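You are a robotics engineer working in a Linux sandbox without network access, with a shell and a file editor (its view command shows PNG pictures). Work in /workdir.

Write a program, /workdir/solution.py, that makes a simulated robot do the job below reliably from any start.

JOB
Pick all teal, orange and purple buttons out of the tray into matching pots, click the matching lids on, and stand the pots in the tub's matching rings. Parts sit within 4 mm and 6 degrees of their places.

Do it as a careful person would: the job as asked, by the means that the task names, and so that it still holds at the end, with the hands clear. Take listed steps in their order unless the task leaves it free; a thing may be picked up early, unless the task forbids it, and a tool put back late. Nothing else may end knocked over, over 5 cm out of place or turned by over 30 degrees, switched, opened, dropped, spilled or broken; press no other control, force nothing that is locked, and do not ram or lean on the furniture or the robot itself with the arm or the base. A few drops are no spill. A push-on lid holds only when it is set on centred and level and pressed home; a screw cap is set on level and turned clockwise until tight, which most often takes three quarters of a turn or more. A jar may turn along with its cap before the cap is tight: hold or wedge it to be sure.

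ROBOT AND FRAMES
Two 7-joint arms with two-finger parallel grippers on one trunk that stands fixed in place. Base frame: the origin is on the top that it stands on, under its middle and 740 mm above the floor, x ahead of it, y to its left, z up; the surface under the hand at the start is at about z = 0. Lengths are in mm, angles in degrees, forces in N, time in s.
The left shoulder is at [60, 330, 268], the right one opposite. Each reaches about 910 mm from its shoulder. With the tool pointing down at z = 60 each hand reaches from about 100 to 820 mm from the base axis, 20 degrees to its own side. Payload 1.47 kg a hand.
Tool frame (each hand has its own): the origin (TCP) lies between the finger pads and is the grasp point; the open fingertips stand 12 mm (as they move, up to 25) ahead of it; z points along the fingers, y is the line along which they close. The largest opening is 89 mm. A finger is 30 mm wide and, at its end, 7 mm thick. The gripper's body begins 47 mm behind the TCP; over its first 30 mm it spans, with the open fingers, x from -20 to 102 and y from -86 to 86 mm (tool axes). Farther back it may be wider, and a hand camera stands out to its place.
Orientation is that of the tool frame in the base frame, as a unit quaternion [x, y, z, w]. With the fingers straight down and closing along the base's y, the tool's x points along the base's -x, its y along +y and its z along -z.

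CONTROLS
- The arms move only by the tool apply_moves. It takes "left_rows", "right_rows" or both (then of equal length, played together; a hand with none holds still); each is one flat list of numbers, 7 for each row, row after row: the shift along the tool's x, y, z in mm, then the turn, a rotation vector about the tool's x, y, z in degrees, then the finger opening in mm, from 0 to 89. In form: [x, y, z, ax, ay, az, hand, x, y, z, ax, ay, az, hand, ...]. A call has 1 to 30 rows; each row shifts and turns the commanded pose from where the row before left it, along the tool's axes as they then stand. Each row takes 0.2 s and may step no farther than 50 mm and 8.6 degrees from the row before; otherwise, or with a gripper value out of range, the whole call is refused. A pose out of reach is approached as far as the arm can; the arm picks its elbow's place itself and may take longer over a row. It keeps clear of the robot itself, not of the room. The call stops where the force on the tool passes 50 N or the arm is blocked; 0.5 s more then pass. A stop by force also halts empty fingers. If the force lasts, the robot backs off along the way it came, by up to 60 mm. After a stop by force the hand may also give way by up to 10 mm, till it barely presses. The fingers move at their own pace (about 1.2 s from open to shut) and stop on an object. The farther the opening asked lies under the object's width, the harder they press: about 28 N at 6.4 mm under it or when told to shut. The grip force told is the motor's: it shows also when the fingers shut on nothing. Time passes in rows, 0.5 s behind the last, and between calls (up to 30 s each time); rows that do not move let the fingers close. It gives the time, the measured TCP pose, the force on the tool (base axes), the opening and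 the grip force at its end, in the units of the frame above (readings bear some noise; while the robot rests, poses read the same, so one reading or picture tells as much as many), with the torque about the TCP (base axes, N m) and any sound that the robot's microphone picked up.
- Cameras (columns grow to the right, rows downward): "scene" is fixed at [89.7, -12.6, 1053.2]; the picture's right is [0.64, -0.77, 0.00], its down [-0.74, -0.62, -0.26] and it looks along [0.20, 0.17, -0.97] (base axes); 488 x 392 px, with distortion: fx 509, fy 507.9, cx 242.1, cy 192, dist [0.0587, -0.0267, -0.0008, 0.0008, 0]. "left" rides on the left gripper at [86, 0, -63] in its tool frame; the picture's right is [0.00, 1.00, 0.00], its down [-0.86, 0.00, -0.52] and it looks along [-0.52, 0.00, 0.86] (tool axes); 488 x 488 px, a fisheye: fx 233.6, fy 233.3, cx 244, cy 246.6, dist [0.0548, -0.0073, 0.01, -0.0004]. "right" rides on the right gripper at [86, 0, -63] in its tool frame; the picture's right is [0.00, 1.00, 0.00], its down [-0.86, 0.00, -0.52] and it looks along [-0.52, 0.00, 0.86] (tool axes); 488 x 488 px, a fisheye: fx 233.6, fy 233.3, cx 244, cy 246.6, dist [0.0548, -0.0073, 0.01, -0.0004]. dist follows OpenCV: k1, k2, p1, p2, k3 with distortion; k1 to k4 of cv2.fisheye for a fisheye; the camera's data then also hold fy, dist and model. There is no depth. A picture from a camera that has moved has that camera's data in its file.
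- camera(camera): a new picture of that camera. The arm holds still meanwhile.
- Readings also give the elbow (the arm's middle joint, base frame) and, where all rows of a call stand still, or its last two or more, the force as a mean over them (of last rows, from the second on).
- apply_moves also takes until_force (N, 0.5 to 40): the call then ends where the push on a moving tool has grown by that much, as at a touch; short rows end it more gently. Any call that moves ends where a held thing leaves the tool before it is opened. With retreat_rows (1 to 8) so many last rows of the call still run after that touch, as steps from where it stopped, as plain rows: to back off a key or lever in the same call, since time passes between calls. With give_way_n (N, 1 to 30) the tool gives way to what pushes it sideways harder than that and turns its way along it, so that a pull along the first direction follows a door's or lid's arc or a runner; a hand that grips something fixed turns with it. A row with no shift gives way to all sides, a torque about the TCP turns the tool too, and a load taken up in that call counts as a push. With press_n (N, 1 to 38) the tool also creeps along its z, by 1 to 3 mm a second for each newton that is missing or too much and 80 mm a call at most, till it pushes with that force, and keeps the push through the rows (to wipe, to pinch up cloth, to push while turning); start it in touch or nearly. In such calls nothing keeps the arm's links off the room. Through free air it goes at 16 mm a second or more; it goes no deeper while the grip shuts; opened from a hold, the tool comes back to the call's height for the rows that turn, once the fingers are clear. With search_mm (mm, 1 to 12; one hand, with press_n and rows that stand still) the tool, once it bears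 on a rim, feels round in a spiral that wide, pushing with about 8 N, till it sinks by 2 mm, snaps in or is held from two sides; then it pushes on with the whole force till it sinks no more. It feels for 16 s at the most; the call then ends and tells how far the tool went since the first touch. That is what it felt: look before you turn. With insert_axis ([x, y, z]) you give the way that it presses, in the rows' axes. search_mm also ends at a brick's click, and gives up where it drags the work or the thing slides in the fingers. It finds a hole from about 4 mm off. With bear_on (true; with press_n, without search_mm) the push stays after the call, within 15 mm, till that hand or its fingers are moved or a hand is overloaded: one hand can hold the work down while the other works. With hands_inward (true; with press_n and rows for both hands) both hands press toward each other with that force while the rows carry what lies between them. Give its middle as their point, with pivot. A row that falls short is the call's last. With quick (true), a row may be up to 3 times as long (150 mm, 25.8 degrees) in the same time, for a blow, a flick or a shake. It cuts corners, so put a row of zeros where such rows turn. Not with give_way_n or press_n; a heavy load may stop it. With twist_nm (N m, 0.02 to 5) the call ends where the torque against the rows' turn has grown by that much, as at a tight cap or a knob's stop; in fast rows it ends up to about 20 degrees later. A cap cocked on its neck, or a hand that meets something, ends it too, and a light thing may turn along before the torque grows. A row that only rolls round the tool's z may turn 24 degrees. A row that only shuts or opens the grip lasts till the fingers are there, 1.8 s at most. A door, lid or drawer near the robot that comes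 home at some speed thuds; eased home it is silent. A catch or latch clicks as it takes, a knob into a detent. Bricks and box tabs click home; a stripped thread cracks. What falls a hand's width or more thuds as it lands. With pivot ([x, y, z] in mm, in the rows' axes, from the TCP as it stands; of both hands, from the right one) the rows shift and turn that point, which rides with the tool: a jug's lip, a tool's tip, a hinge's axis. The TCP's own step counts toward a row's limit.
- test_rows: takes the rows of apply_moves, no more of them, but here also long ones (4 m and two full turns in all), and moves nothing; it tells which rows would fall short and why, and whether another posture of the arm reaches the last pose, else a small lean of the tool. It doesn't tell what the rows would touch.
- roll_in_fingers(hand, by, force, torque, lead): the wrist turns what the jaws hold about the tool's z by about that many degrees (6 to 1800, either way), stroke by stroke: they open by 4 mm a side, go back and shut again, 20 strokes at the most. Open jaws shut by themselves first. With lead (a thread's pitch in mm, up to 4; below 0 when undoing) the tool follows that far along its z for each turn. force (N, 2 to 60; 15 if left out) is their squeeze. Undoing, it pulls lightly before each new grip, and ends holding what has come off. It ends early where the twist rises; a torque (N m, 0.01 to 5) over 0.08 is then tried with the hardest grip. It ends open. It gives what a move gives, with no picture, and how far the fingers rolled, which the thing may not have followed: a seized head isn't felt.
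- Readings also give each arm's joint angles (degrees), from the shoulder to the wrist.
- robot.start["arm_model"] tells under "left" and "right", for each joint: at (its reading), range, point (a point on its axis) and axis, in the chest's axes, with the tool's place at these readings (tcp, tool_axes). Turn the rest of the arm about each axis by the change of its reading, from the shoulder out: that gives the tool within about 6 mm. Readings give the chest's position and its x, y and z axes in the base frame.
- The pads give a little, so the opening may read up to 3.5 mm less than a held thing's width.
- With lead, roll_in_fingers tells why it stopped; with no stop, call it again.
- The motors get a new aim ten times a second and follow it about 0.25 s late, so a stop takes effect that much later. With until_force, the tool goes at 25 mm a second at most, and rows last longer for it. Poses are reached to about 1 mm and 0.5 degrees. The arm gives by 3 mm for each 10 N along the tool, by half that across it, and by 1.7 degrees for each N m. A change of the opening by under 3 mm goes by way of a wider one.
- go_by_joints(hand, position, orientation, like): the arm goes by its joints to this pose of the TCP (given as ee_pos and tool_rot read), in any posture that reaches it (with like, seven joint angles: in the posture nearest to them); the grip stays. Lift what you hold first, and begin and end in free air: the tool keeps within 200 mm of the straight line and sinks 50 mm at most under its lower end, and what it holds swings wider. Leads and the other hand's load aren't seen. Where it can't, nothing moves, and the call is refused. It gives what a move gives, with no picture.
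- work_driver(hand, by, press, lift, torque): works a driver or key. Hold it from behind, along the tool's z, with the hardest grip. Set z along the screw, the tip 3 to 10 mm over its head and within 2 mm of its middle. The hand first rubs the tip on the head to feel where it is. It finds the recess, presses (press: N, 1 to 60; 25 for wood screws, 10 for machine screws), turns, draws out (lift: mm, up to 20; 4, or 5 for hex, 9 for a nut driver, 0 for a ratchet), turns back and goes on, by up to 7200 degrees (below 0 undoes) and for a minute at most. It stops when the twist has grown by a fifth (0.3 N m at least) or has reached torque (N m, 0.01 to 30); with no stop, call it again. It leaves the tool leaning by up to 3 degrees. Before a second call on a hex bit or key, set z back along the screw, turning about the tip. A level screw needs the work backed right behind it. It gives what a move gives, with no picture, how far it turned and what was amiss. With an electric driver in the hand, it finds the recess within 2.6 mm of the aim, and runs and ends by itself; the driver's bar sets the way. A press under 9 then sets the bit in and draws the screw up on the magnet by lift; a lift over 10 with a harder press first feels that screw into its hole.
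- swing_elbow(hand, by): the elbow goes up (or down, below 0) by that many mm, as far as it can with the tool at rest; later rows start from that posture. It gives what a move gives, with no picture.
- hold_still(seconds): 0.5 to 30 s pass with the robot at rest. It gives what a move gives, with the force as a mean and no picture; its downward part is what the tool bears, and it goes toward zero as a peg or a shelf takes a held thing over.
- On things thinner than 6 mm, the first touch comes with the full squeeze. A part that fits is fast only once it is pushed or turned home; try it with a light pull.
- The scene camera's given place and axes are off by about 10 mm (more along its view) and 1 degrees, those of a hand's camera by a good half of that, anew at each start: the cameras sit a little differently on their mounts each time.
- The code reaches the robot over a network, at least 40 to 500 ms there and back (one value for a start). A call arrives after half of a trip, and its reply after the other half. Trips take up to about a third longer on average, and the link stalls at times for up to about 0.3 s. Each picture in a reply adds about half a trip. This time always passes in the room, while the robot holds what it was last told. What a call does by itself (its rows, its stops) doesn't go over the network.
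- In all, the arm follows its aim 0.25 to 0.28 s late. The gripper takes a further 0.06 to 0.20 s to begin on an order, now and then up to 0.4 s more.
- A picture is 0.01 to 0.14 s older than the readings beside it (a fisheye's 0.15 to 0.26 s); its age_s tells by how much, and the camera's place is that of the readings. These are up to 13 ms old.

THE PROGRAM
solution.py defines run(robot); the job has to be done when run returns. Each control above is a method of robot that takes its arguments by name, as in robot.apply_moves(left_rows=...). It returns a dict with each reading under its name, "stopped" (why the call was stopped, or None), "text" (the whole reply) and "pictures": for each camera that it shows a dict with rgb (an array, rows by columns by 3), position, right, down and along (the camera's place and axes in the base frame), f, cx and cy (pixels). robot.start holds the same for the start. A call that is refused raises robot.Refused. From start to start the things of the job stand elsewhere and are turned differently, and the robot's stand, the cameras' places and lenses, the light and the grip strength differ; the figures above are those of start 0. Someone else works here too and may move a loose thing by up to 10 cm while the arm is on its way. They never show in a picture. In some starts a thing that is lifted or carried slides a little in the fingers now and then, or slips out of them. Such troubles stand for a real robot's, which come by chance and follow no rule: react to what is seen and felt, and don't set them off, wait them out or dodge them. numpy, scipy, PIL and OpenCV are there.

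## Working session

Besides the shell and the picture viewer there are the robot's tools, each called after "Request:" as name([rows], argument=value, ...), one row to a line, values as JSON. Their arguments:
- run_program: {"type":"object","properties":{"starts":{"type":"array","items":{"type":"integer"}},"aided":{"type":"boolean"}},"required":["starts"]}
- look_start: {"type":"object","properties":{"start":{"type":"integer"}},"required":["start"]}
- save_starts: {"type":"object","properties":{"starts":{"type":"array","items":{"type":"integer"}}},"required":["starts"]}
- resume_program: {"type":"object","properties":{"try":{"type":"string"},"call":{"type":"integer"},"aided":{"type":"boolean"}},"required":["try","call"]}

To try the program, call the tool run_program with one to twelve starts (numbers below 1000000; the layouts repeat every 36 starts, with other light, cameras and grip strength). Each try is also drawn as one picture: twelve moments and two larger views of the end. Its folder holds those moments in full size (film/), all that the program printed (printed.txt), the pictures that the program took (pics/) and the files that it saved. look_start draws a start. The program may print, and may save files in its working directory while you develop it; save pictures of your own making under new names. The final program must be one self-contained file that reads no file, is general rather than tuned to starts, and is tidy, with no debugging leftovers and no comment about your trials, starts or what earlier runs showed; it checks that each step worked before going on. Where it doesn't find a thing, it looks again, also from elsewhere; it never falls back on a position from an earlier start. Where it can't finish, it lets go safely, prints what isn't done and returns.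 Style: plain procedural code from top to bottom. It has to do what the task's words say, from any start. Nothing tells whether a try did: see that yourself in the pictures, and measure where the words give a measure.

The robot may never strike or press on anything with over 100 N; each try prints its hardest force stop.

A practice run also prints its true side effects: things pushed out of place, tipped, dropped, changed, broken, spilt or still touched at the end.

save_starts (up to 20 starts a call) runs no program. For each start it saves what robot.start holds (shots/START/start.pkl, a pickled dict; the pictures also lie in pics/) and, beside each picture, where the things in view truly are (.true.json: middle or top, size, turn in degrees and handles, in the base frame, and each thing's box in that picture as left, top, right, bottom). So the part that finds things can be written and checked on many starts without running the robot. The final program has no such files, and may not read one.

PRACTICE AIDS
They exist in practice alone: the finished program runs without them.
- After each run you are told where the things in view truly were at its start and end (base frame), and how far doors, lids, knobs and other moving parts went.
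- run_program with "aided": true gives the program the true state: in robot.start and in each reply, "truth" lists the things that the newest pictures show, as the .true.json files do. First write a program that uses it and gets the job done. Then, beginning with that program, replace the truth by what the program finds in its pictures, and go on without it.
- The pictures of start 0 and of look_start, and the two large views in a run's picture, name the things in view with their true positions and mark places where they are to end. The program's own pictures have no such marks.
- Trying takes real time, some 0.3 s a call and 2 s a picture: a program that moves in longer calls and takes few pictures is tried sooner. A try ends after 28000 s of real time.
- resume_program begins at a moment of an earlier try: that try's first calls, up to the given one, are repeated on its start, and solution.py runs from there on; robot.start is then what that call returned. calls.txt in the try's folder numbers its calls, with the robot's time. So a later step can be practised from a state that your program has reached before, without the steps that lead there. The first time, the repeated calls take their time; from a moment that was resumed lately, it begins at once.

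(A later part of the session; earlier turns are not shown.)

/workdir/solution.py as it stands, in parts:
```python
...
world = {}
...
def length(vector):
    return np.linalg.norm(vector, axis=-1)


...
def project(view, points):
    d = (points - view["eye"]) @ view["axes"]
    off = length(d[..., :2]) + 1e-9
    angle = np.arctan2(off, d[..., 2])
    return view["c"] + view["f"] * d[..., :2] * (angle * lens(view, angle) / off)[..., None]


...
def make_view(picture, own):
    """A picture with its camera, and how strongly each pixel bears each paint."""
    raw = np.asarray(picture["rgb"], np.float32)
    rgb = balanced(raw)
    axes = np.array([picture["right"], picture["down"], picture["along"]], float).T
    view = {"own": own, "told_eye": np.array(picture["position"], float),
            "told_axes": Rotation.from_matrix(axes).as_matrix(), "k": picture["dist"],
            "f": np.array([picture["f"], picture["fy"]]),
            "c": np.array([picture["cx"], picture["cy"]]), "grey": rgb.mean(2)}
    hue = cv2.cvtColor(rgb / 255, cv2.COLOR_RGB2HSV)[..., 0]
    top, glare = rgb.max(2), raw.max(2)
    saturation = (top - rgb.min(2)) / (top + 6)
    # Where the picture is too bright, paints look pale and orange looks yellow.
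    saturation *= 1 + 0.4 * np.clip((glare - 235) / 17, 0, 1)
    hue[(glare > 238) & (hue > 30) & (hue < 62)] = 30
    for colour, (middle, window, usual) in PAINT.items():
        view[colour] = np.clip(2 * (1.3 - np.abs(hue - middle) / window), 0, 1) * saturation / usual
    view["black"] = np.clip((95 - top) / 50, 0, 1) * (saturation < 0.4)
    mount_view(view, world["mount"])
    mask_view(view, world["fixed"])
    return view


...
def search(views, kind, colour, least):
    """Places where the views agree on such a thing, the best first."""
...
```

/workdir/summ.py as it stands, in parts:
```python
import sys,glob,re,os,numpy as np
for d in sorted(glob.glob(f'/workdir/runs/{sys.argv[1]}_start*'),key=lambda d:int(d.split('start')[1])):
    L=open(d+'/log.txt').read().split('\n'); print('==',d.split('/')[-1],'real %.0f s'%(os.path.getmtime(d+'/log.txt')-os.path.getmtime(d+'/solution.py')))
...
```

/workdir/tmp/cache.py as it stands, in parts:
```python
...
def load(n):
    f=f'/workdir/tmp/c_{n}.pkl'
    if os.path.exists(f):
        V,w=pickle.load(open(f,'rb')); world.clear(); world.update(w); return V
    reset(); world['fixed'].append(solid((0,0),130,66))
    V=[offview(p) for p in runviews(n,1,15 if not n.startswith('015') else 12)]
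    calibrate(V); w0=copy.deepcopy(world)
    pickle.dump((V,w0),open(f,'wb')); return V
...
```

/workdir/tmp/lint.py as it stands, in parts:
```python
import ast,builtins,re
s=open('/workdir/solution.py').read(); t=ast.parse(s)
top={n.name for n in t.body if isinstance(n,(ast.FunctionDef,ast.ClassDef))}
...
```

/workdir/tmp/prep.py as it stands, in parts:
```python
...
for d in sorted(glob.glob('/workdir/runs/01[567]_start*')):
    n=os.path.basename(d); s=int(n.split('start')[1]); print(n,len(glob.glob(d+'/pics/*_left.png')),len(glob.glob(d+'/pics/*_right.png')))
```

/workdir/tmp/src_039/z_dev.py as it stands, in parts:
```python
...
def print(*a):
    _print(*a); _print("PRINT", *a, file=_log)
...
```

Request:
run_program(starts=[523,524,525,527,528,529,531,532,533,536,537,538])

```text
start 523: the program ran to its end; ended at 688 s after 561 calls; force stops 0; side effects: none; picture: runs/042_start523/film.png
truly, at the start (base frame, mm): order tub middle [443.0, 130.0, 12.0], turned -88.0 degrees; teal button pot middle [364.0, 322.0, 21.0], turned -101.0 degrees; teal coat button middle [250.0, 41.0, 11.0], turned -67.0 degrees; teal coat button middle [331.0, -167.0, 7.0], turned 40.0 degrees; teal coat button middle [345.0, 68.0, 11.0], turned -138.0 degrees; teal coat button middle [446.0, -94.0, 7.0], turned -77.0 degrees; orange button pot middle [470.0, 319.0, 21.0], turned 95.0 degrees; orange coat button middle [250.0, -177.0, 7.0], turned 27.0 degrees; orange coat button middle [157.0, -82.0, 7.0], turned 112.0 degrees; orange coat button middle [342.0, 219.0, 11.0], turned -4.0 degrees; orange coat button middle [187.0, -31.0, 7.0], turned -84.0 degrees; purple button pot middle [272.0, 349.0, 21.0], turned -91.0 degrees; purple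 coat button middle [181.0, 237.0, 7.0], turned 1.0 degrees; purple coat button middle [330.0, 255.0, 7.0], turned 58.0 degrees; purple coat button middle [156.0, 130.0, 7.0], turned -84.0 degrees; teal snap lid middle [285.0, -70.0, 5.0], turned 90.0 degrees
truly, at the end (base frame, mm): order tub middle [442.0, 130.0, 12.0], turned -88.0 degrees; teal button pot middle [440.0, 204.0, 24.0], turned -118.0 degrees; orange button pot middle [442.0, 129.0, 24.0], turned 20.0 degrees; purple button pot middle [444.0, 56.0, 24.0], turned -101.0 degrees; teal snap lid middle [440.0, 204.0, 43.0], turned 152.0 degrees; orange snap lid middle [442.0, 129.0, 43.0], turned 144.0 degrees; purple snap lid middle [444.0, 56.0, 43.0], turned -88.0 degrees; medium teal button middle [261.0, 474.0, 14.0], turned 90.0 degrees; large black button middle [317.0, 474.0, 14.0], turned 90.0 degrees; small teal button middle [261.0, 416.0, 14.0], turned 90.0 degrees; large orange button middle [317.0, 416.0, 14.0], turned 90.0 degrees; small black button middle [373.0, 474.0, 14.0], turned 90.0 degrees; button block middle [345.0, 445.0, 6.0], turned -90.0 degrees; small orange button middle [373.0, 416.0, 14.0], turned 90.0 degrees; empty shade card middle [335.0, 650.0, 7.0], turned -90.0 degrees; small pink button middle [429.0, 474.0, 14.0], turned 90.0 degrees
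Looking again: the fingers missed the teal button
Looking again: the orange lid sits askew in the fingers
Done.

start 524: the program ran to its end; ended at 613 s after 449 calls; force stops 0; side effects: none; picture: runs/042_start524/film.png
truly, at the start (base frame, mm): order tub middle [445.0, 120.0, 12.0], turned -90.0 degrees; teal button pot middle [225.0, 316.0, 21.0], turned 31.0 degrees; teal coat button middle [288.0, 20.0, 11.0], turned -41.0 degrees; teal coat button middle [331.0, -37.0, 7.0], turned -63.0 degrees; teal coat button middle [351.0, 305.0, 7.0], turned 125.0 degrees; teal coat button middle [489.0, -121.0, 7.0], turned 83.0 degrees; orange button pot middle [454.0, 347.0, 21.0], turned -95.0 degrees; orange coat button middle [149.0, -12.0, 7.0], turned 40.0 degrees; orange coat button middle [335.0, -144.0, 7.0], turned -178.0 degrees; orange coat button middle [346.0, -80.0, 7.0], turned 18.0 degrees; orange coat button middle [388.0, -63.0, 7.0], turned -164.0 degrees; purple button pot middle [109.0, 188.0, 21.0], turned 32.0 degrees; purple coat button middle [423.0, 288.0, 7.0], turned 55.0 degrees; purple coat button middle [362.0, 353.0, 7.0], turned 36.0 degrees; purple coat button middle [213.0, -30.0, 7.0], turned -179.0 degrees; teal snap lid middle [262.0, -90.0, 5.0], turned -178.0 degrees
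truly, at the end (base frame, mm): order tub middle [445.0, 120.0, 12.0], turned -90.0 degrees; teal button pot middle [445.0, 193.0, 24.0], turned 15.0 degrees; orange button pot middle [445.0, 119.0, 24.0], turned -125.0 degrees; purple button pot middle [444.0, 47.0, 24.0], turned 156.0 degrees; teal snap lid middle [445.0, 193.0, 43.0], turned -133.0 degrees; orange snap lid middle [445.0, 119.0, 43.0], turned -7.0 degrees; purple snap lid middle [444.0, 47.0, 43.0], turned -77.0 degrees; medium teal button middle [261.0, 474.0, 14.0], turned 90.0 degrees; small teal button middle [261.0, 416.0, 14.0], turned 90.0 degrees; large black button middle [317.0, 474.0, 14.0], turned 90.0 degrees; large orange button middle [317.0, 416.0, 14.0], turned 90.0 degrees; button block middle [345.0, 445.0, 6.0], turned -90.0 degrees; small black button middle [373.0, 474.0, 14.0], turned 90.0 degrees; small orange button middle [373.0, 416.0, 14.0], turned 90.0 degrees; small pink button middle [429.0, 474.0, 14.0], turned 90.0 degrees; empty shade card middle [335.0, 650.0, 7.0], turned -90.0 degrees
Done.

start 525: the program ran to its end; ended at 573 s after 421 calls; force stops 0; side effects: none; picture: runs/042_start525/film.png
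truly, at the start (base frame, mm): order tub middle [461.0, 132.0, 12.0], turned -91.0 degrees; teal button pot middle [395.0, 308.0, 21.0], turned -89.0 degrees; teal coat button middle [434.0, -181.0, 7.0], turned 149.0 degrees; teal coat button middle [129.0, 221.0, 7.0], turned 37.0 degrees; teal coat button middle [411.0, 364.0, 7.0], turned 108.0 degrees; teal coat button middle [265.0, -43.0, 7.0], turned -161.0 degrees; orange button pot middle [478.0, 344.0, 21.0], turned -104.0 degrees; orange coat button middle [132.0, 165.0, 7.0], turned 80.0 degrees; orange coat button middle [214.0, -36.0, 7.0], turned -72.0 degrees; orange coat button middle [196.0, 37.0, 7.0], turned -116.0 degrees; orange coat button middle [473.0, -169.0, 7.0], turned -8.0 degrees; purple button pot middle [314.0, 341.0, 21.0], turned -103.0 degrees; purple coat button middle [161.0, 70.0, 7.0], turned 37.0 degrees; purple coat button middle [353.0, -139.0, 7.0], turned 142.0 degrees; purple coat button middle [117.0, 71.0, 7.0], turned 162.0 degrees; teal snap lid middle [272.0, -157.0, 5.0], turned -12.0 degrees
truly, at the end (base frame, mm): order tub middle [461.0, 133.0, 12.0], turned -91.0 degrees; teal button pot middle [463.0, 208.0, 24.0], turned -103.0 degrees; orange button pot middle [461.0, 134.0, 24.0], turned -133.0 degrees; purple button pot middle [461.0, 59.0, 24.0], turned -140.0 degrees; teal snap lid middle [463.0, 208.0, 43.0], turned 117.0 degrees; orange snap lid middle [461.0, 134.0, 43.0], turned -161.0 degrees; purple snap lid middle [461.0, 59.0, 43.0], turned 133.0 degrees; medium teal button middle [261.0, 474.0, 14.0], turned 90.0 degrees; large black button middle [317.0, 474.0, 14.0], turned 90.0 degrees; small teal button middle [261.0, 416.0, 14.0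], turned 90.0 degrees; large orange button middle [317.0, 416.0, 14.0], turned 90.0 degrees; button block middle [345.0, 445.0, 6.0], turned -90.0 degrees; small black button middle [373.0, 474.0, 14.0], turned 90.0 degrees; small orange button middle [373.0, 416.0, 14.0], turned 90.0 degrees; small pink button middle [429.0, 474.0, 14.0], turned 90.0 degrees; empty shade card middle [335.0, 650.0, 7.0], turned -90.0 degrees
Done.

start 527: the program ran to its end; ended at 659 s after 448 calls; force stops 0; side effects: none; picture: runs/042_start527/film.png
truly, at the start (base frame, mm): order tub middle [445.0, 120.0, 12.0], turned -90.0 degrees; teal button pot middle [348.0, 331.0, 21.0], turned 84.0 degrees; teal coat button middle [293.0, -197.0, 7.0], turned 97.0 degrees; teal coat button middle [140.0, 96.0, 7.0], turned -97.0 degrees; teal coat button middle [281.0, 364.0, 7.0], turned 174.0 degrees; teal coat button middle [173.0, -6.0, 7.0], turned 17.0 degrees; orange button pot middle [506.0, 374.0, 21.0], turned -151.0 degrees; orange coat button middle [314.0, -142.0, 7.0], turned 2.0 degrees; orange coat button middle [487.0, -113.0, 7.0], turned 139.0 degrees; orange coat button middle [275.0, 290.0, 7.0], turned 70.0 degrees; orange coat button middle [348.0, 209.0, 11.0], turned -156.0 degrees; purple button pot middle [137.0, 224.0, 21.0], turned -22.0 degrees; purple coat button middle [397.0, -127.0, 7.0], turned -105.0 degrees; purple coat button middle [176.0, 52.0, 7.0], turned 122.0 degrees; purple coat button middle [332.0, 30.0, 11.0], turned 90.0 degrees; teal snap lid middle [292.0, -72.0, 5.0], turned 96.0 degrees
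truly, at the end (base frame, mm): order tub middle [445.0, 120.0, 12.0], turned -90.0 degrees; teal button pot middle [444.0, 195.0, 24.0], turned 65.0 degrees; orange button pot middle [445.0, 120.0, 24.0], turned 175.0 degrees; purple button pot middle [445.0, 47.0, 24.0], turned 57.0 degrees; teal snap lid middle [444.0, 195.0, 43.0], turned 136.0 degrees; orange snap lid middle [445.0, 120.0, 43.0], turned 115.0 degrees; purple snap lid middle [445.0, 47.0, 43.0], turned -161.0 degrees; medium teal button middle [261.0, 474.0, 14.0], turned 90.0 degrees; small teal button middle [261.0, 416.0, 14.0], turned 90.0 degrees; large black button middle [317.0, 474.0, 14.0], turned 90.0 degrees; large orange button middle [317.0, 416.0, 14.0], turned 90.0 degrees; button block middle [345.0, 445.0, 6.0], turned -90.0 degrees; small black button middle [373.0, 474.0, 14.0], turned 90.0 degrees; small orange button middle [373.0, 416.0, 14.0], turned 90.0 degrees; small pink button middle [429.0, 474.0, 14.0], turned 90.0 degrees; empty shade card middle [335.0, 650.0, 7.0], turned -90.0 degrees
Done.

start 528: the program ran to its end; ended at 826 s after 516 calls; force stops 0; side effects: none; picture: runs/042_start528/film.png
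truly, at the start (base frame, mm): order tub middle [395.0, 220.0, 12.0], turned -90.0 degrees; teal button pot middle [317.0, 396.0, 21.0], turned 145.0 degrees; teal coat button middle [378.0, 65.0, 7.0], turned 155.0 degrees; teal coat button middle [175.0, 139.0, 11.0], turned -40.0 degrees; teal coat button middle [113.0, 179.0, 7.0], turned 78.0 degrees; teal coat button middle [245.0, 269.0, 11.0], turned 73.0 degrees; orange button pot middle [407.0, 453.0, 21.0], turned 91.0 degrees; orange coat button middle [307.0, 29.0, 7.0], turned -140.0 degrees; orange coat button middle [248.0, 388.0, 7.0], turned -124.0 degrees; orange coat button middle [102.0, 68.0, 7.0], turned -27.0 degrees; orange coat button middle [219.0, 435.0, 7.0], turned 144.0 degrees; purple button pot middle [140.0, 423.0, 21.0], turned -102.0 degrees; purple coat button middle [146.0, -22.0, 7.0], turned 127.0 degrees; purple coat button middle [438.0, 63.0, 7.0], turned -16.0 degrees; purple coat button middle [51.0, 215.0, 7.0], turned 43.0 degrees; teal snap lid middle [221.0, 40.0, 5.0], turned 94.0 degrees
truly, at the end (base frame, mm): order tub middle [393.0, 218.0, 12.0], turned -92.0 degrees; teal button pot middle [396.0, 293.0, 24.0], turned 124.0 degrees; orange button pot middle [393.0, 217.0, 24.0], turned 53.0 degrees; purple button pot middle [391.0, 145.0, 24.0], turned -130.0 degrees; teal snap lid middle [396.0, 293.0, 43.0], turned 148.0 degrees; orange snap lid middle [393.0, 217.0, 43.0], turned -58.0 degrees; purple snap lid middle [391.0, 145.0, 43.0], turned -4.0 degrees; large orange button middle [267.0, 516.0, 14.0], turned 90.0 degrees; small teal button middle [211.0, 516.0, 14.0], turned 90.0 degrees; small orange button middle [323.0, 516.0, 14.0], turned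 90.0 degrees; large black button middle [267.0, 574.0, 14.0], turned 90.0 degrees; medium teal button middle [211.0, 574.0, 14.0], turned 90.0 degrees; button block middle [295.0, 545.0, 6.0], turned -90.0 degrees; small black button middle [323.0, 574.0, 14.0], turned 90.0 degrees; small pink button middle [379.0, 574.0, 14.0], turned 90.0 degrees; pink coat button middle [198.0, 307.0, 11.0], turned 90.0 degrees
Looking again: there is no free way for the hand with the purple button
Done.

start 529: the program ran to its end; ended at 687 s after 448 calls; force stops 0; side effects: none; picture: runs/042_start529/film.png
truly, at the start (base frame, mm): order tub middle [445.0, 120.0, 12.0], turned -90.0 degrees; teal button pot middle [205.0, 345.0, 21.0], turned -95.0 degrees; teal coat button middle [328.0, -176.0, 7.0], turned 166.0 degrees; teal coat button middle [176.0, 81.0, 7.0], turned -42.0 degrees; teal coat button middle [259.0, 175.0, 11.0], turned 93.0 degrees; teal coat button middle [139.0, 167.0, 7.0], turned 6.0 degrees; orange button pot middle [422.0, 301.0, 21.0], turned -174.0 degrees; orange coat button middle [220.0, 286.0, 7.0], turned 91.0 degrees; orange coat button middle [332.0, 200.0, 11.0], turned 19.0 degrees; orange coat button middle [360.0, 348.0, 7.0], turned 116.0 degrees; orange coat button middle [481.0, -100.0, 7.0], turned -178.0 degrees; purple button pot middle [285.0, 328.0, 21.0], turned -77.0 degrees; purple coat button middle [193.0, -57.0, 7.0], turned -109.0 degrees; purple coat button middle [168.0, 226.0, 7.0], turned -63.0 degrees; purple coat button middle [291.0, 207.0, 11.0], turned -93.0 degrees; teal snap lid middle [484.0, -168.0, 5.0], turned 172.0 degrees
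truly, at the end (base frame, mm): order tub middle [444.0, 118.0, 12.0], turned -95.0 degrees; teal button pot middle [449.0, 193.0, 24.0], turned -93.0 degrees; orange button pot middle [443.0, 118.0, 24.0], turned 163.0 degrees; purple button pot middle [439.0, 43.0, 24.0], turned -113.0 degrees; teal snap lid middle [449.0, 193.0, 43.0], turned -70.0 degrees; orange snap lid middle [443.0, 118.0, 43.0], turned -54.0 degrees; purple snap lid middle [439.0, 43.0, 43.0], turned 9.0 degrees; medium teal button middle [261.0, 474.0, 14.0], turned 90.0 degrees; small teal button middle [261.0, 416.0, 14.0], turned 90.0 degrees; large black button middle [317.0, 474.0, 14.0], turned 90.0 degrees; large orange button middle [317.0, 416.0, 14.0], turned 90.0 degrees; button block middle [345.0, 445.0, 6.0], turned -90.0 degrees; small black button middle [373.0, 474.0, 14.0], turned 90.0 degrees; small orange button middle [373.0, 416.0, 14.0], turned 90.0 degrees; small pink button middle [429.0, 474.0, 14.0], turned 90.0 degrees; empty shade card middle [335.0, 650.0, 7.0], turned -90.0 degrees
Done.

start 531: the program ran to its end; ended at 648 s after 512 calls; force stops 0; side effects: none; picture: runs/042_start531/film.png
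truly, at the start (base frame, mm): order tub middle [441.0, 162.0, 12.0], turned -90.0 degrees; teal button pot middle [371.0, 382.0, 21.0], turned -80.0 degrees; teal coat button middle [100.0, 108.0, 7.0], turned -77.0 degrees; teal coat button middle [287.0, 215.0, 11.0], turned -174.0 degrees; teal coat button middle [228.0, 308.0, 7.0], turned -58.0 degrees; teal coat button middle [160.0, 276.0, 7.0], turned 58.0 degrees; orange button pot middle [467.0, 377.0, 21.0], turned -103.0 degrees; orange coat button middle [164.0, 153.0, 7.0], turned 124.0 degrees; orange coat button middle [414.0, 312.0, 7.0], turned -83.0 degrees; orange coat button middle [105.0, 152.0, 7.0], turned 129.0 degrees; orange coat button middle [294.0, 72.0, 11.0], turned 117.0 degrees; purple button pot middle [220.0, 364.0, 21.0], turned 102.0 degrees; purple coat button middle [163.0, 226.0, 7.0], turned 90.0 degrees; purple coat button middle [286.0, 407.0, 7.0], turned 96.0 degrees; purple coat button middle [349.0, 308.0, 7.0], turned -109.0 degrees; teal snap lid middle [193.0, -23.0, 5.0], turned 68.0 degrees
truly, at the end (base frame, mm): order tub middle [441.0, 161.0, 12.0], turned -90.0 degrees; teal button pot middle [441.0, 236.0, 24.0], turned -103.0 degrees; orange button pot middle [442.0, 161.0, 24.0], turned -103.0 degrees; purple button pot middle [441.0, 87.0, 24.0], turned 68.0 degrees; teal snap lid middle [441.0, 236.0, 43.0], turned 124.0 degrees; orange snap lid middle [442.0, 161.0, 43.0], turned 173.0 degrees; purple snap lid middle [441.0, 87.0, 43.0], turned 13.0 degrees; small teal button middle [261.0, 466.0, 14.0], turned 90.0 degrees; medium teal button middle [261.0, 524.0, 14.0], turned 90.0 degrees; large orange button middle [317.0, 466.0, 14.0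], turned 90.0 degrees; large black button middle [317.0, 524.0, 14.0], turned 90.0 degrees; button block middle [345.0, 495.0, 6.0], turned -90.0 degrees; small orange button middle [373.0, 466.0, 14.0], turned 90.0 degrees; small black button middle [373.0, 524.0, 14.0], turned 90.0 degrees; small pink button middle [429.0, 524.0, 14.0], turned 90.0 degrees; pink coat button middle [248.0, 256.0, 11.0], turned 90.0 degrees
Looking again: the fingers missed the orange button
Done.

start 532: the program ran to its end; ended at 583 s after 425 calls; force stops 0; side effects: none; picture: runs/042_start532/film.png
truly, at the start (base frame, mm): order tub middle [445.0, 120.0, 12.0], turned -90.0 degrees; teal button pot middle [347.0, 299.0, 21.0], turned -76.0 degrees; teal coat button middle [385.0, -58.0, 7.0], turned -104.0 degrees; teal coat button middle [279.0, 279.0, 7.0], turned 12.0 degrees; teal coat button middle [363.0, 107.0, 11.0], turned -88.0 degrees; teal coat button middle [146.0, 188.0, 7.0], turned 8.0 degrees; orange button pot middle [453.0, 294.0, 21.0], turned -88.0 degrees; orange coat button middle [284.0, 341.0, 7.0], turned -40.0 degrees; orange coat button middle [342.0, 195.0, 11.0], turned -155.0 degrees; orange coat button middle [183.0, 11.0, 7.0], turned -138.0 degrees; orange coat button middle [297.0, -115.0, 7.0], turned 160.0 degrees; purple button pot middle [201.0, 336.0, 21.0], turned 40.0 degrees; purple coat button middle [164.0, 101.0, 7.0], turned 60.0 degrees; purple coat button middle [386.0, 360.0, 7.0], turned 92.0 degrees; purple coat button middle [253.0, -83.0, 7.0], turned -113.0 degrees; teal snap lid middle [490.0, -166.0, 5.0], turned -14.0 degrees
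truly, at the end (base frame, mm): order tub middle [445.0, 120.0, 12.0], turned -90.0 degrees; teal button pot middle [445.0, 194.0, 24.0], turned -89.0 degrees; orange button pot middle [445.0, 120.0, 24.0], turned -111.0 degrees; purple button pot middle [445.0, 46.0, 24.0], turned -18.0 degrees; teal snap lid middle [445.0, 194.0, 43.0], turned 26.0 degrees; orange snap lid middle [445.0, 120.0, 43.0], turned -161.0 degrees; purple snap lid middle [445.0, 46.0, 43.0], turned 130.0 degrees; medium teal button middle [261.0, 474.0, 14.0], turned 90.0 degrees; small teal button middle [261.0, 416.0, 14.0], turned 90.0 degrees; large black button middle [317.0, 474.0, 14.0], turned 90.0 degrees; large orange button middle [317.0, 416.0, 14.0], turned 90.0 degrees; button block middle [345.0, 445.0, 6.0], turned -90.0 degrees; small black button middle [373.0, 474.0, 14.0], turned 90.0 degrees; small orange button middle [373.0, 416.0, 14.0], turned 90.0 degrees; small pink button middle [429.0, 474.0, 14.0], turned 90.0 degrees; empty shade card middle [335.0, 650.0, 7.0], turned -90.0 degrees
Done.

start 533: the program ran to its end; ended at 700 s after 498 calls; force stops 0; side effects: none; picture: runs/042_start533/film.png
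truly, at the start (base frame, mm): order tub middle [449.0, 109.0, 12.0], turned -90.0 degrees; teal button pot middle [372.0, 347.0, 21.0], turned 113.0 degrees; teal coat button middle [206.0, -123.0, 7.0], turned -18.0 degrees; teal coat button middle [157.0, 268.0, 7.0], turned -83.0 degrees; teal coat button middle [118.0, 29.0, 7.0], turned -6.0 degrees; teal coat button middle [334.0, 8.0, 11.0], turned 15.0 degrees; orange button pot middle [478.0, 328.0, 21.0], turned -108.0 degrees; orange coat button middle [168.0, 212.0, 7.0], turned -172.0 degrees; orange coat button middle [160.0, 15.0, 7.0], turned -179.0 degrees; orange coat button middle [163.0, 91.0, 7.0], turned -154.0 degrees; orange coat button middle [304.0, -137.0, 7.0], turned -127.0 degrees; purple button pot middle [222.0, 329.0, 21.0], turned 143.0 degrees; purple coat button middle [301.0, 339.0, 7.0], turned 50.0 degrees; purple coat button middle [323.0, 126.0, 11.0], turned -4.0 degrees; purple coat button middle [122.0, 115.0, 7.0], turned 149.0 degrees; teal snap lid middle [388.0, -225.0, 5.0], turned 89.0 degrees
truly, at the end (base frame, mm): order tub middle [448.0, 110.0, 12.0], turned -90.0 degrees; teal button pot middle [448.0, 184.0, 24.0], turned 99.0 degrees; orange button pot middle [448.0, 109.0, 24.0], turned -138.0 degrees; purple button pot middle [448.0, 36.0, 24.0], turned 36.0 degrees; teal snap lid middle [448.0, 184.0, 43.0], turned 138.0 degrees; orange snap lid middle [448.0, 109.0, 43.0], turned 123.0 degrees; purple snap lid middle [448.0, 36.0, 43.0], turned 58.0 degrees; medium teal button middle [261.0, 474.0, 14.0], turned 90.0 degrees; small teal button middle [261.0, 416.0, 14.0], turned 90.0 degrees; large black button middle [317.0, 474.0, 14.0], turned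 90.0 degrees; large orange button middle [317.0, 416.0, 14.0], turned 90.0 degrees; button block middle [345.0, 445.0, 6.0], turned -90.0 degrees; small black button middle [373.0, 474.0, 14.0], turned 90.0 degrees; small orange button middle [373.0, 416.0, 14.0], turned 90.0 degrees; small pink button middle [429.0, 474.0, 14.0], turned 90.0 degrees; empty shade card middle [335.0, 650.0, 7.0], turned -90.0 degrees
Looking again: the fingers missed the teal button
Done.

start 536: the program ran to its end; ended at 675 s after 483 calls; force stops 0; side effects: none; picture: runs/042_start536/film.png
truly, at the start (base frame, mm): order tub middle [453.0, 1.0, 12.0], turned -88.0 degrees; teal button pot middle [588.0, 291.0, 21.0], turned 145.0 degrees; teal coat button middle [229.0, 14.0, 11.0], turned -16.0 degrees; teal coat button middle [328.0, -284.0, 7.0], turned -79.0 degrees; teal coat button middle [255.0, 162.0, 7.0], turned -112.0 degrees; teal coat button middle [387.0, -162.0, 7.0], turned 24.0 degrees; orange button pot middle [337.0, 234.0, 21.0], turned 98.0 degrees; orange coat button middle [115.0, 82.0, 7.0], turned -126.0 degrees; orange coat button middle [217.0, 203.0, 7.0], turned -147.0 degrees; orange coat button middle [347.0, -71.0, 11.0], turned -40.0 degrees; orange coat button middle [354.0, -212.0, 7.0], turned 16.0 degrees; purple button pot middle [106.0, 151.0, 21.0], turned 174.0 degrees; purple coat button middle [253.0, 251.0, 7.0], turned 146.0 degrees; purple coat button middle [175.0, -137.0, 7.0], turned -14.0 degrees; purple coat button middle [271.0, -184.0, 7.0], turned -107.0 degrees; teal snap lid middle [407.0, -328.0, 5.0], turned -159.0 degrees
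truly, at the end (base frame, mm): order tub middle [453.0, 1.0, 12.0], turned -88.0 degrees; teal button pot middle [451.0, 75.0, 24.0], turned 86.0 degrees; orange button pot middle [453.0, 1.0, 24.0], turned 87.0 degrees; purple button pot middle [454.0, -74.0, 24.0], turned -65.0 degrees; teal snap lid middle [451.0, 75.0, 43.0], turned -39.0 degrees; orange snap lid middle [453.0, 1.0, 43.0], turned -130.0 degrees; purple snap lid middle [454.0, -74.0, 43.0], turned -1.0 degrees; medium teal button middle [261.0, 374.0, 14.0], turned 90.0 degrees; empty shade card middle [335.0, 550.0, 7.0], turned -90.0 degrees; large black button middle [317.0, 374.0, 14.0], turned 90.0 degrees; small teal button middle [261.0, 316.0, 14.0], turned 90.0 degrees; small black button middle [373.0, 374.0, 14.0], turned 90.0 degrees; button block middle [345.0, 345.0, 6.0], turned -90.0 degrees; large orange button middle [317.0, 316.0, 14.0], turned 90.0 degrees; small orange button middle [373.0, 316.0, 14.0], turned 90.0 degrees; small pink button middle [429.0, 374.0, 14.0], turned 90.0 degrees
Done.

start 537: the program ran to its end; ended at 772 s after 549 calls; force stops 0; side effects: none; picture: runs/042_start537/film.png
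truly, at the start (base frame, mm): order tub middle [453.0, 81.0, 12.0], turned -88.0 degrees; teal button pot middle [350.0, 282.0, 21.0], turned -93.0 degrees; teal coat button middle [181.0, 208.0, 7.0], turned -162.0 degrees; teal coat button middle [553.0, -220.0, 7.0], turned 10.0 degrees; teal coat button middle [274.0, -102.0, 7.0], turned 63.0 degrees; teal coat button middle [284.0, 112.0, 11.0], turned -176.0 degrees; orange button pot middle [453.0, 290.0, 21.0], turned -127.0 degrees; orange coat button middle [403.0, -161.0, 7.0], turned 80.0 degrees; orange coat button middle [179.0, -92.0, 7.0], turned -23.0 degrees; orange coat button middle [159.0, 114.0, 7.0], turned 101.0 degrees; orange coat button middle [357.0, 220.0, 7.0], turned -179.0 degrees; purple button pot middle [266.0, 287.0, 21.0], turned -107.0 degrees; purple coat button middle [209.0, -139.0, 7.0], turned 45.0 degrees; purple coat button middle [272.0, -26.0, 11.0], turned -146.0 degrees; purple coat button middle [171.0, 3.0, 7.0], turned -54.0 degrees; teal snap lid middle [390.0, -285.0, 5.0], turned -20.0 degrees
truly, at the end (base frame, mm): order tub middle [453.0, 81.0, 12.0], turned -88.0 degrees; teal button pot middle [450.0, 155.0, 24.0], turned -107.0 degrees; orange button pot middle [454.0, 81.0, 24.0], turned -153.0 degrees; purple button pot middle [456.0, 7.0, 24.0], turned -124.0 degrees; teal snap lid middle [450.0, 155.0, 43.0], turned 57.0 degrees; orange snap lid middle [454.0, 81.0, 43.0], turned 104.0 degrees; purple snap lid middle [456.0, 7.0, 43.0], turned 146.0 degrees; medium teal button middle [261.0, 424.0, 14.0], turned 90.0 degrees; large black button middle [317.0, 424.0, 14.0], turned 90.0 degrees; empty shade card middle [335.0, 600.0, 7.0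], turned -90.0 degrees; small black button middle [373.0, 424.0, 14.0], turned 90.0 degrees; small teal button middle [261.0, 366.0, 14.0], turned 90.0 degrees; large orange button middle [317.0, 366.0, 14.0], turned 90.0 degrees; button block middle [345.0, 395.0, 6.0], turned -90.0 degrees; small orange button middle [373.0, 366.0, 14.0], turned 90.0 degrees; small pink button middle [429.0, 424.0, 14.0], turned 90.0 degrees
Looking again: the fingers missed the orange button
Looking again: the purple lid sits askew in the fingers
Done.

start 538: the program ran to its end; ended at 670 s after 499 calls; force stops 0; side effects: none; picture: runs/042_start538/film.png
truly, at the start (base frame, mm): order tub middle [441.0, 134.0, 12.0], turned -88.0 degrees; teal button pot middle [364.0, 316.0, 21.0], turned -75.0 degrees; teal coat button middle [173.0, 362.0, 7.0], turned 87.0 degrees; teal coat button middle [346.0, 125.0, 11.0], turned -71.0 degrees; teal coat button middle [223.0, 40.0, 11.0], turned 75.0 degrees; teal coat button middle [279.0, 365.0, 7.0], turned -6.0 degrees; orange button pot middle [458.0, 324.0, 21.0], turned 37.0 degrees; orange coat button middle [415.0, -21.0, 7.0], turned -166.0 degrees; orange coat button middle [181.0, 139.0, 7.0], turned 151.0 degrees; orange coat button middle [101.0, 108.0, 7.0], turned 20.0 degrees; orange coat button middle [375.0, -36.0, 7.0], turned 80.0 degrees; purple button pot middle [283.0, 300.0, 21.0], turned -87.0 degrees; purple coat button middle [342.0, -101.0, 7.0], turned -63.0 degrees; purple coat button middle [227.0, 126.0, 11.0], turned 140.0 degrees; purple coat button middle [149.0, 25.0, 7.0], turned 117.0 degrees; teal snap lid middle [261.0, -68.0, 5.0], turned 96.0 degrees
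truly, at the end (base frame, mm): order tub middle [441.0, 134.0, 12.0], turned -88.0 degrees; teal button pot middle [439.0, 209.0, 24.0], turned -90.0 degrees; orange button pot middle [441.0, 133.0, 24.0], turned 10.0 degrees; purple button pot middle [443.0, 60.0, 24.0], turned -111.0 degrees; teal snap lid middle [439.0, 209.0, 43.0], turned 172.0 degrees; orange snap lid middle [441.0, 133.0, 43.0], turned -131.0 degrees; purple snap lid middle [443.0, 60.0, 43.0], turned 127.0 degrees; medium teal button middle [261.0, 474.0, 14.0], turned 90.0 degrees; small teal button middle [261.0, 416.0, 14.0], turned 90.0 degrees; large black button middle [317.0, 474.0, 14.0], turned 90.0 degrees; large orange button middle [317.0, 416.0, 14.0], turned 90.0 degrees; button block middle [345.0, 445.0, 6.0], turned -90.0 degrees; small black button middle [373.0, 474.0, 14.0], turned 90.0 degrees; small orange button middle [373.0, 416.0, 14.0], turned 90.0 degrees; small pink button middle [429.0, 474.0, 14.0], turned 90.0 degrees; empty shade card middle [335.0, 650.0, 7.0], turned -90.0 degrees
Looking again: the fingers met something on their way to the teal button
Done.
```

```bash
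cd /workdir && cmp solution.py runs/042_start538/solution.py && echo same && cat runs/042_start538/pics/$(ls runs/042_start538/pics | grep left.json | sed -n 5p) && cat > tmp/pots.py <<'EOF'
import sys,glob,json,cv2,numpy as np,importlib.util
sp=importlib.util.spec_from_file_location('s','/workdir/solution.py'); S=importlib.util.module_from_spec(sp); sp.loader.exec_module(S)
tiles=[]
for d in sorted(glob.glob(f'/workdir/runs/{sys.argv[1]}_start*')):
    S.world.clear(); S.world.update(mount=np.zeros(6),casts=[],fixed=[])
    F=sorted(glob.glob(d+'/pics/*_left.png'),key=lambda f:int(f.split('/')[-1].split('_')[0]))[1:]
    P=[]
    for f in F:
        j=json.load(open(f[:-3]+'json')); j['rgb']=cv2.imread(f)[...,::-1]; P.append(j)
    groups=[[]]
    for p in P:
        if p['position'][2]>215: groups[-1].append(p)
        elif groups[-1]: groups.append([])
    groups=[g for g in groups if len(g)>=8]; done={}
    for g in groups[::-1][1:]:
        V=[S.make_view(p,[]) for p in g]
        for c in S.ORDER:
            if c in done or S.search(V,'closed',c,0.7) and not S.search(V,'lid',c,0.8): continue
            hit=S.search(V,'pot',c,0.5)
            if not hit: continue
            xy=hit[0][0]; px=[S.project(v,np.r_[xy,10]) for v in V]
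            k=min(range(len(V)),key=lambda k:S.length(V[k]['eye'][:2]-xy)+1000*(px[k][1]>330))
            M=np.array([[2.4,0,70-2.4*px[k][0]],[0,2.4,70-2.4*px[k][1]]])*1.0
            M[:,:2]*=1; im=cv2.warpAffine(np.ascontiguousarray(g[k]['rgb'][...,::-1]),M*1.4,(196,196),flags=cv2.INTER_CUBIC)
            cv2.putText(im,d[-3:]+' '+c,(3,13),0,0.45,(0,0,255),1); done[c]=im
        if len(done)==3: break
    tiles.append(np.hstack([done.get(c,np.zeros((196,196,3),np.uint8)) for c in S.ORDER]))
cv2.imwrite('/workdir/tmp/pots_%s.png'%sys.argv[1],np.vstack([np.hstack(tiles[i:i+2]) for i in range(0,len(tiles),2)]))
EOF
python3 tmp/pots.py 042
```

```text
same
{"position": [401.3, 303.9, 302.2], "right": [1.0, 0.0014, -0.0026], "down": [0.0025, -0.8543, 0.5199], "along": [-0.0014, -0.5199, -0.8543], "f": 233.6, "cx": 244.0, "cy": 246.6, "fy": 233.3, "dist": [0.0548, -0.0073, 0.01, -0.0004], "model": "fisheye", "age_s": 0.183}
```

View /workdir/tmp/pots_042.png

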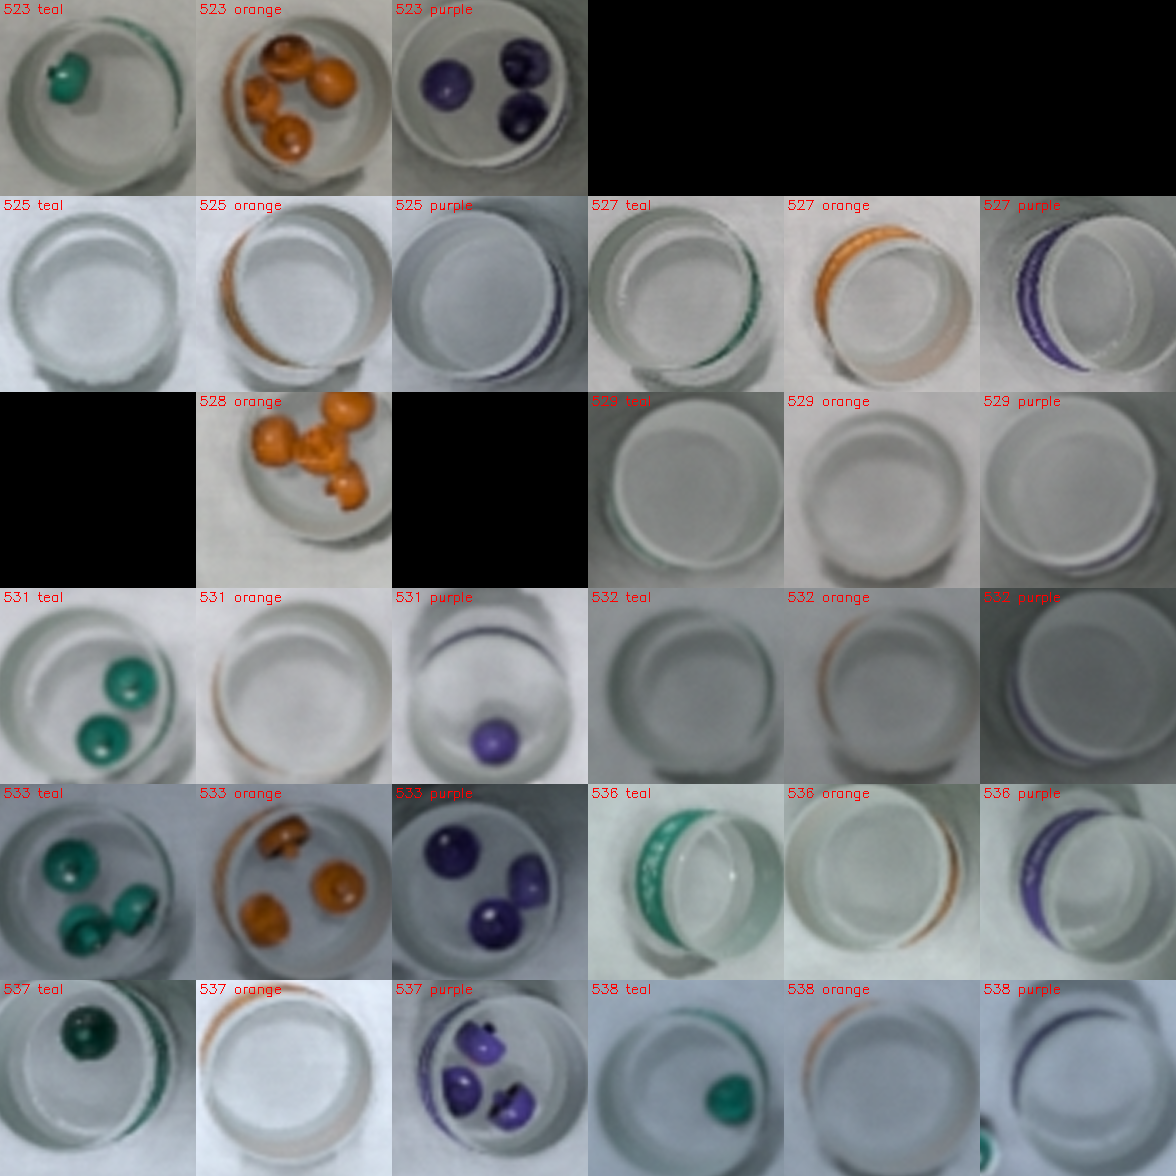

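```bash
cd /workdir && python3 - <<'EOF'
import glob,json
for s in (525,524,531):
    d=f'runs/042_start{s}'
    F=sorted(glob.glob(d+'/pics/*_left.json'),key=lambda f:int(f.split('/')[-1].split('_')[0]))
    print(s,len(F),'camera calls',sum('camera' in l for l in open(d+'/calls.txt')))
    print('  ',' '.join('%s:%d'%(f.split('/')[-1].split('_')[0],json.load(open(f))['position'][2]) for f in F))
EOF
```

```text
525 97 camera calls 96
   000:380 012:301 015:303 018:302 022:303 025:303 028:301 032:287 035:246 039:303 042:303 045:301 049:305 052:301 055:302 059:304 068:100 077:169 081:180 089:144 099:165 103:182 107:155 117:169 122:182 126:157 134:165 139:178 142:161 150:163 156:182 159:143 167:168 172:180 175:160 183:165 188:181 191:160 200:165 204:181 208:162 216:168 221:179 224:158 233:168 237:180 241:158 248:166 253:180 256:286 259:283 262:281 265:283 268:281 272:283 275:267 278:225 281:283 284:282 287:282 290:284 294:283 298:284 301:281 305:156 314:159 320:156 324:157 332:163 341:157 346:156 354:161 362:158 365:183 373:171 379:163 382:182 391:171 398:164 401:182 410:169 416:163 419:263 422:262 425:261 428:264 432:262 435:264 439:246 443:203 447:263 450:261 453:264 456:262 459:263 462:263 465:264
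524 99 camera calls 98
   000:359 011:304 015:300 018:301 022:303 025:304 028:301 032:287 036:242 040:305 044:302 048:301 051:304 054:302 058:303 062:304 071:137 089:160 098:165 103:181 110:139 127:158 135:166 140:178 143:160 153:166 157:179 160:159 168:167 173:180 176:162 185:166 190:180 193:160 201:166 205:183 209:158 217:166 222:180 225:159 233:167 237:181 240:158 249:167 255:180 258:157 266:168 270:179 273:161 281:168 285:177 288:280 291:283 295:282 298:282 301:282 304:283 307:268 310:224 314:282 318:282 322:283 325:284 329:282 332:283 335:283 340:156 347:162 356:158 360:157 368:162 377:158 380:154 389:161 396:159 399:183 407:171 414:161 417:184 424:167 431:163 434:182 441:170 448:162 451:264 454:262 457:263 460:263 463:262 466:264 469:248 472:201 476:264 479:262 483:264 486:264 489:262 492:262 495:264
531 114 camera calls 113
   000:352 011:304 014:302 018:302 021:301 024:304 028:302 031:287 036:245 040:304 044:302 048:303 051:304 054:300 058:303 062:304 071:99 081:169 085:181 092:139 115:126 124:169 129:178 137:191 145:169 151:179 158:144 169:279 172:283 175:283 178:283 181:282 185:282 188:269 191:224 194:283 197:284 201:283 204:281 208:282 211:282 216:284 221:145 230:167 235:180 239:159 248:165 252:181 256:158 264:164 269:179 272:162 279:168 284:180 287:159 294:165 299:179 302:163 311:166 315:180 319:159 327:166 331:180 337:126 345:170 349:177 352:264 355:262 358:262 361:263 365:261 368:262 371:248 374:204 378:262 381:263 384:264 387:260 391:262 395:264 399:261 403:158 411:159 419:158 422:154 431:161 438:159 441:152 450:162 457:158 460:182 468:170 474:161 477:182 485:170 493:163 497:181 504:171 511:161 514:305 517:302 520:301 523:305 527:305 530:301 533:286 536:244 540:304 543:303 546:302 550:301 553:303 556:305 560:301
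```

```bash
cd /workdir && sed -i "s/>215/>196/; s/for g in groups\[::-1\]\[1:\]/for g in groups[::-1][1:]/; s/if c in done or S.search(V,'closed',c,0.7) and not S.search(V,'lid',c,0.8): continue/if c in done or max([0]+[s for _,s in S.search(V,'closed',c,0.7)])>max([0]+[s for _,s in S.search(V,'lid',c,0.7)]): continue/" tmp/pots.py && sed -i "s/S.world.update(mount=np.zeros(6),casts=\[\],fixed=\[\])/S.world.update(mount=np.zeros(6),casts=[],fixed=[]); first=True/; s/        V=\[S.make_view(p,\[\]) for p in g\]/        V=[S.make_view(p,[]) for p in g]\n        if first:\n            V0=[S.make_view(p,[]) for p in groups[0]]; S.calibrate(V0); first=False; V=[S.make_view(p,[]) for p in g]/" tmp/pots.py && (python3 tmp/pots.py 042 & python3 tmp/pots.py 041 & python3 tmp/pots.py 040 & wait); ls -la tmp/pots_04*.png
```

```text
-rw-r--r-- 1 agent agent 1672316 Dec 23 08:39 tmp/pots_040.png
-rw-r--r-- 1 agent agent 1666860 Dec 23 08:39 tmp/pots_041.png
-rw-r--r-- 1 agent agent 1674069 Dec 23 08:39 tmp/pots_042.png
```

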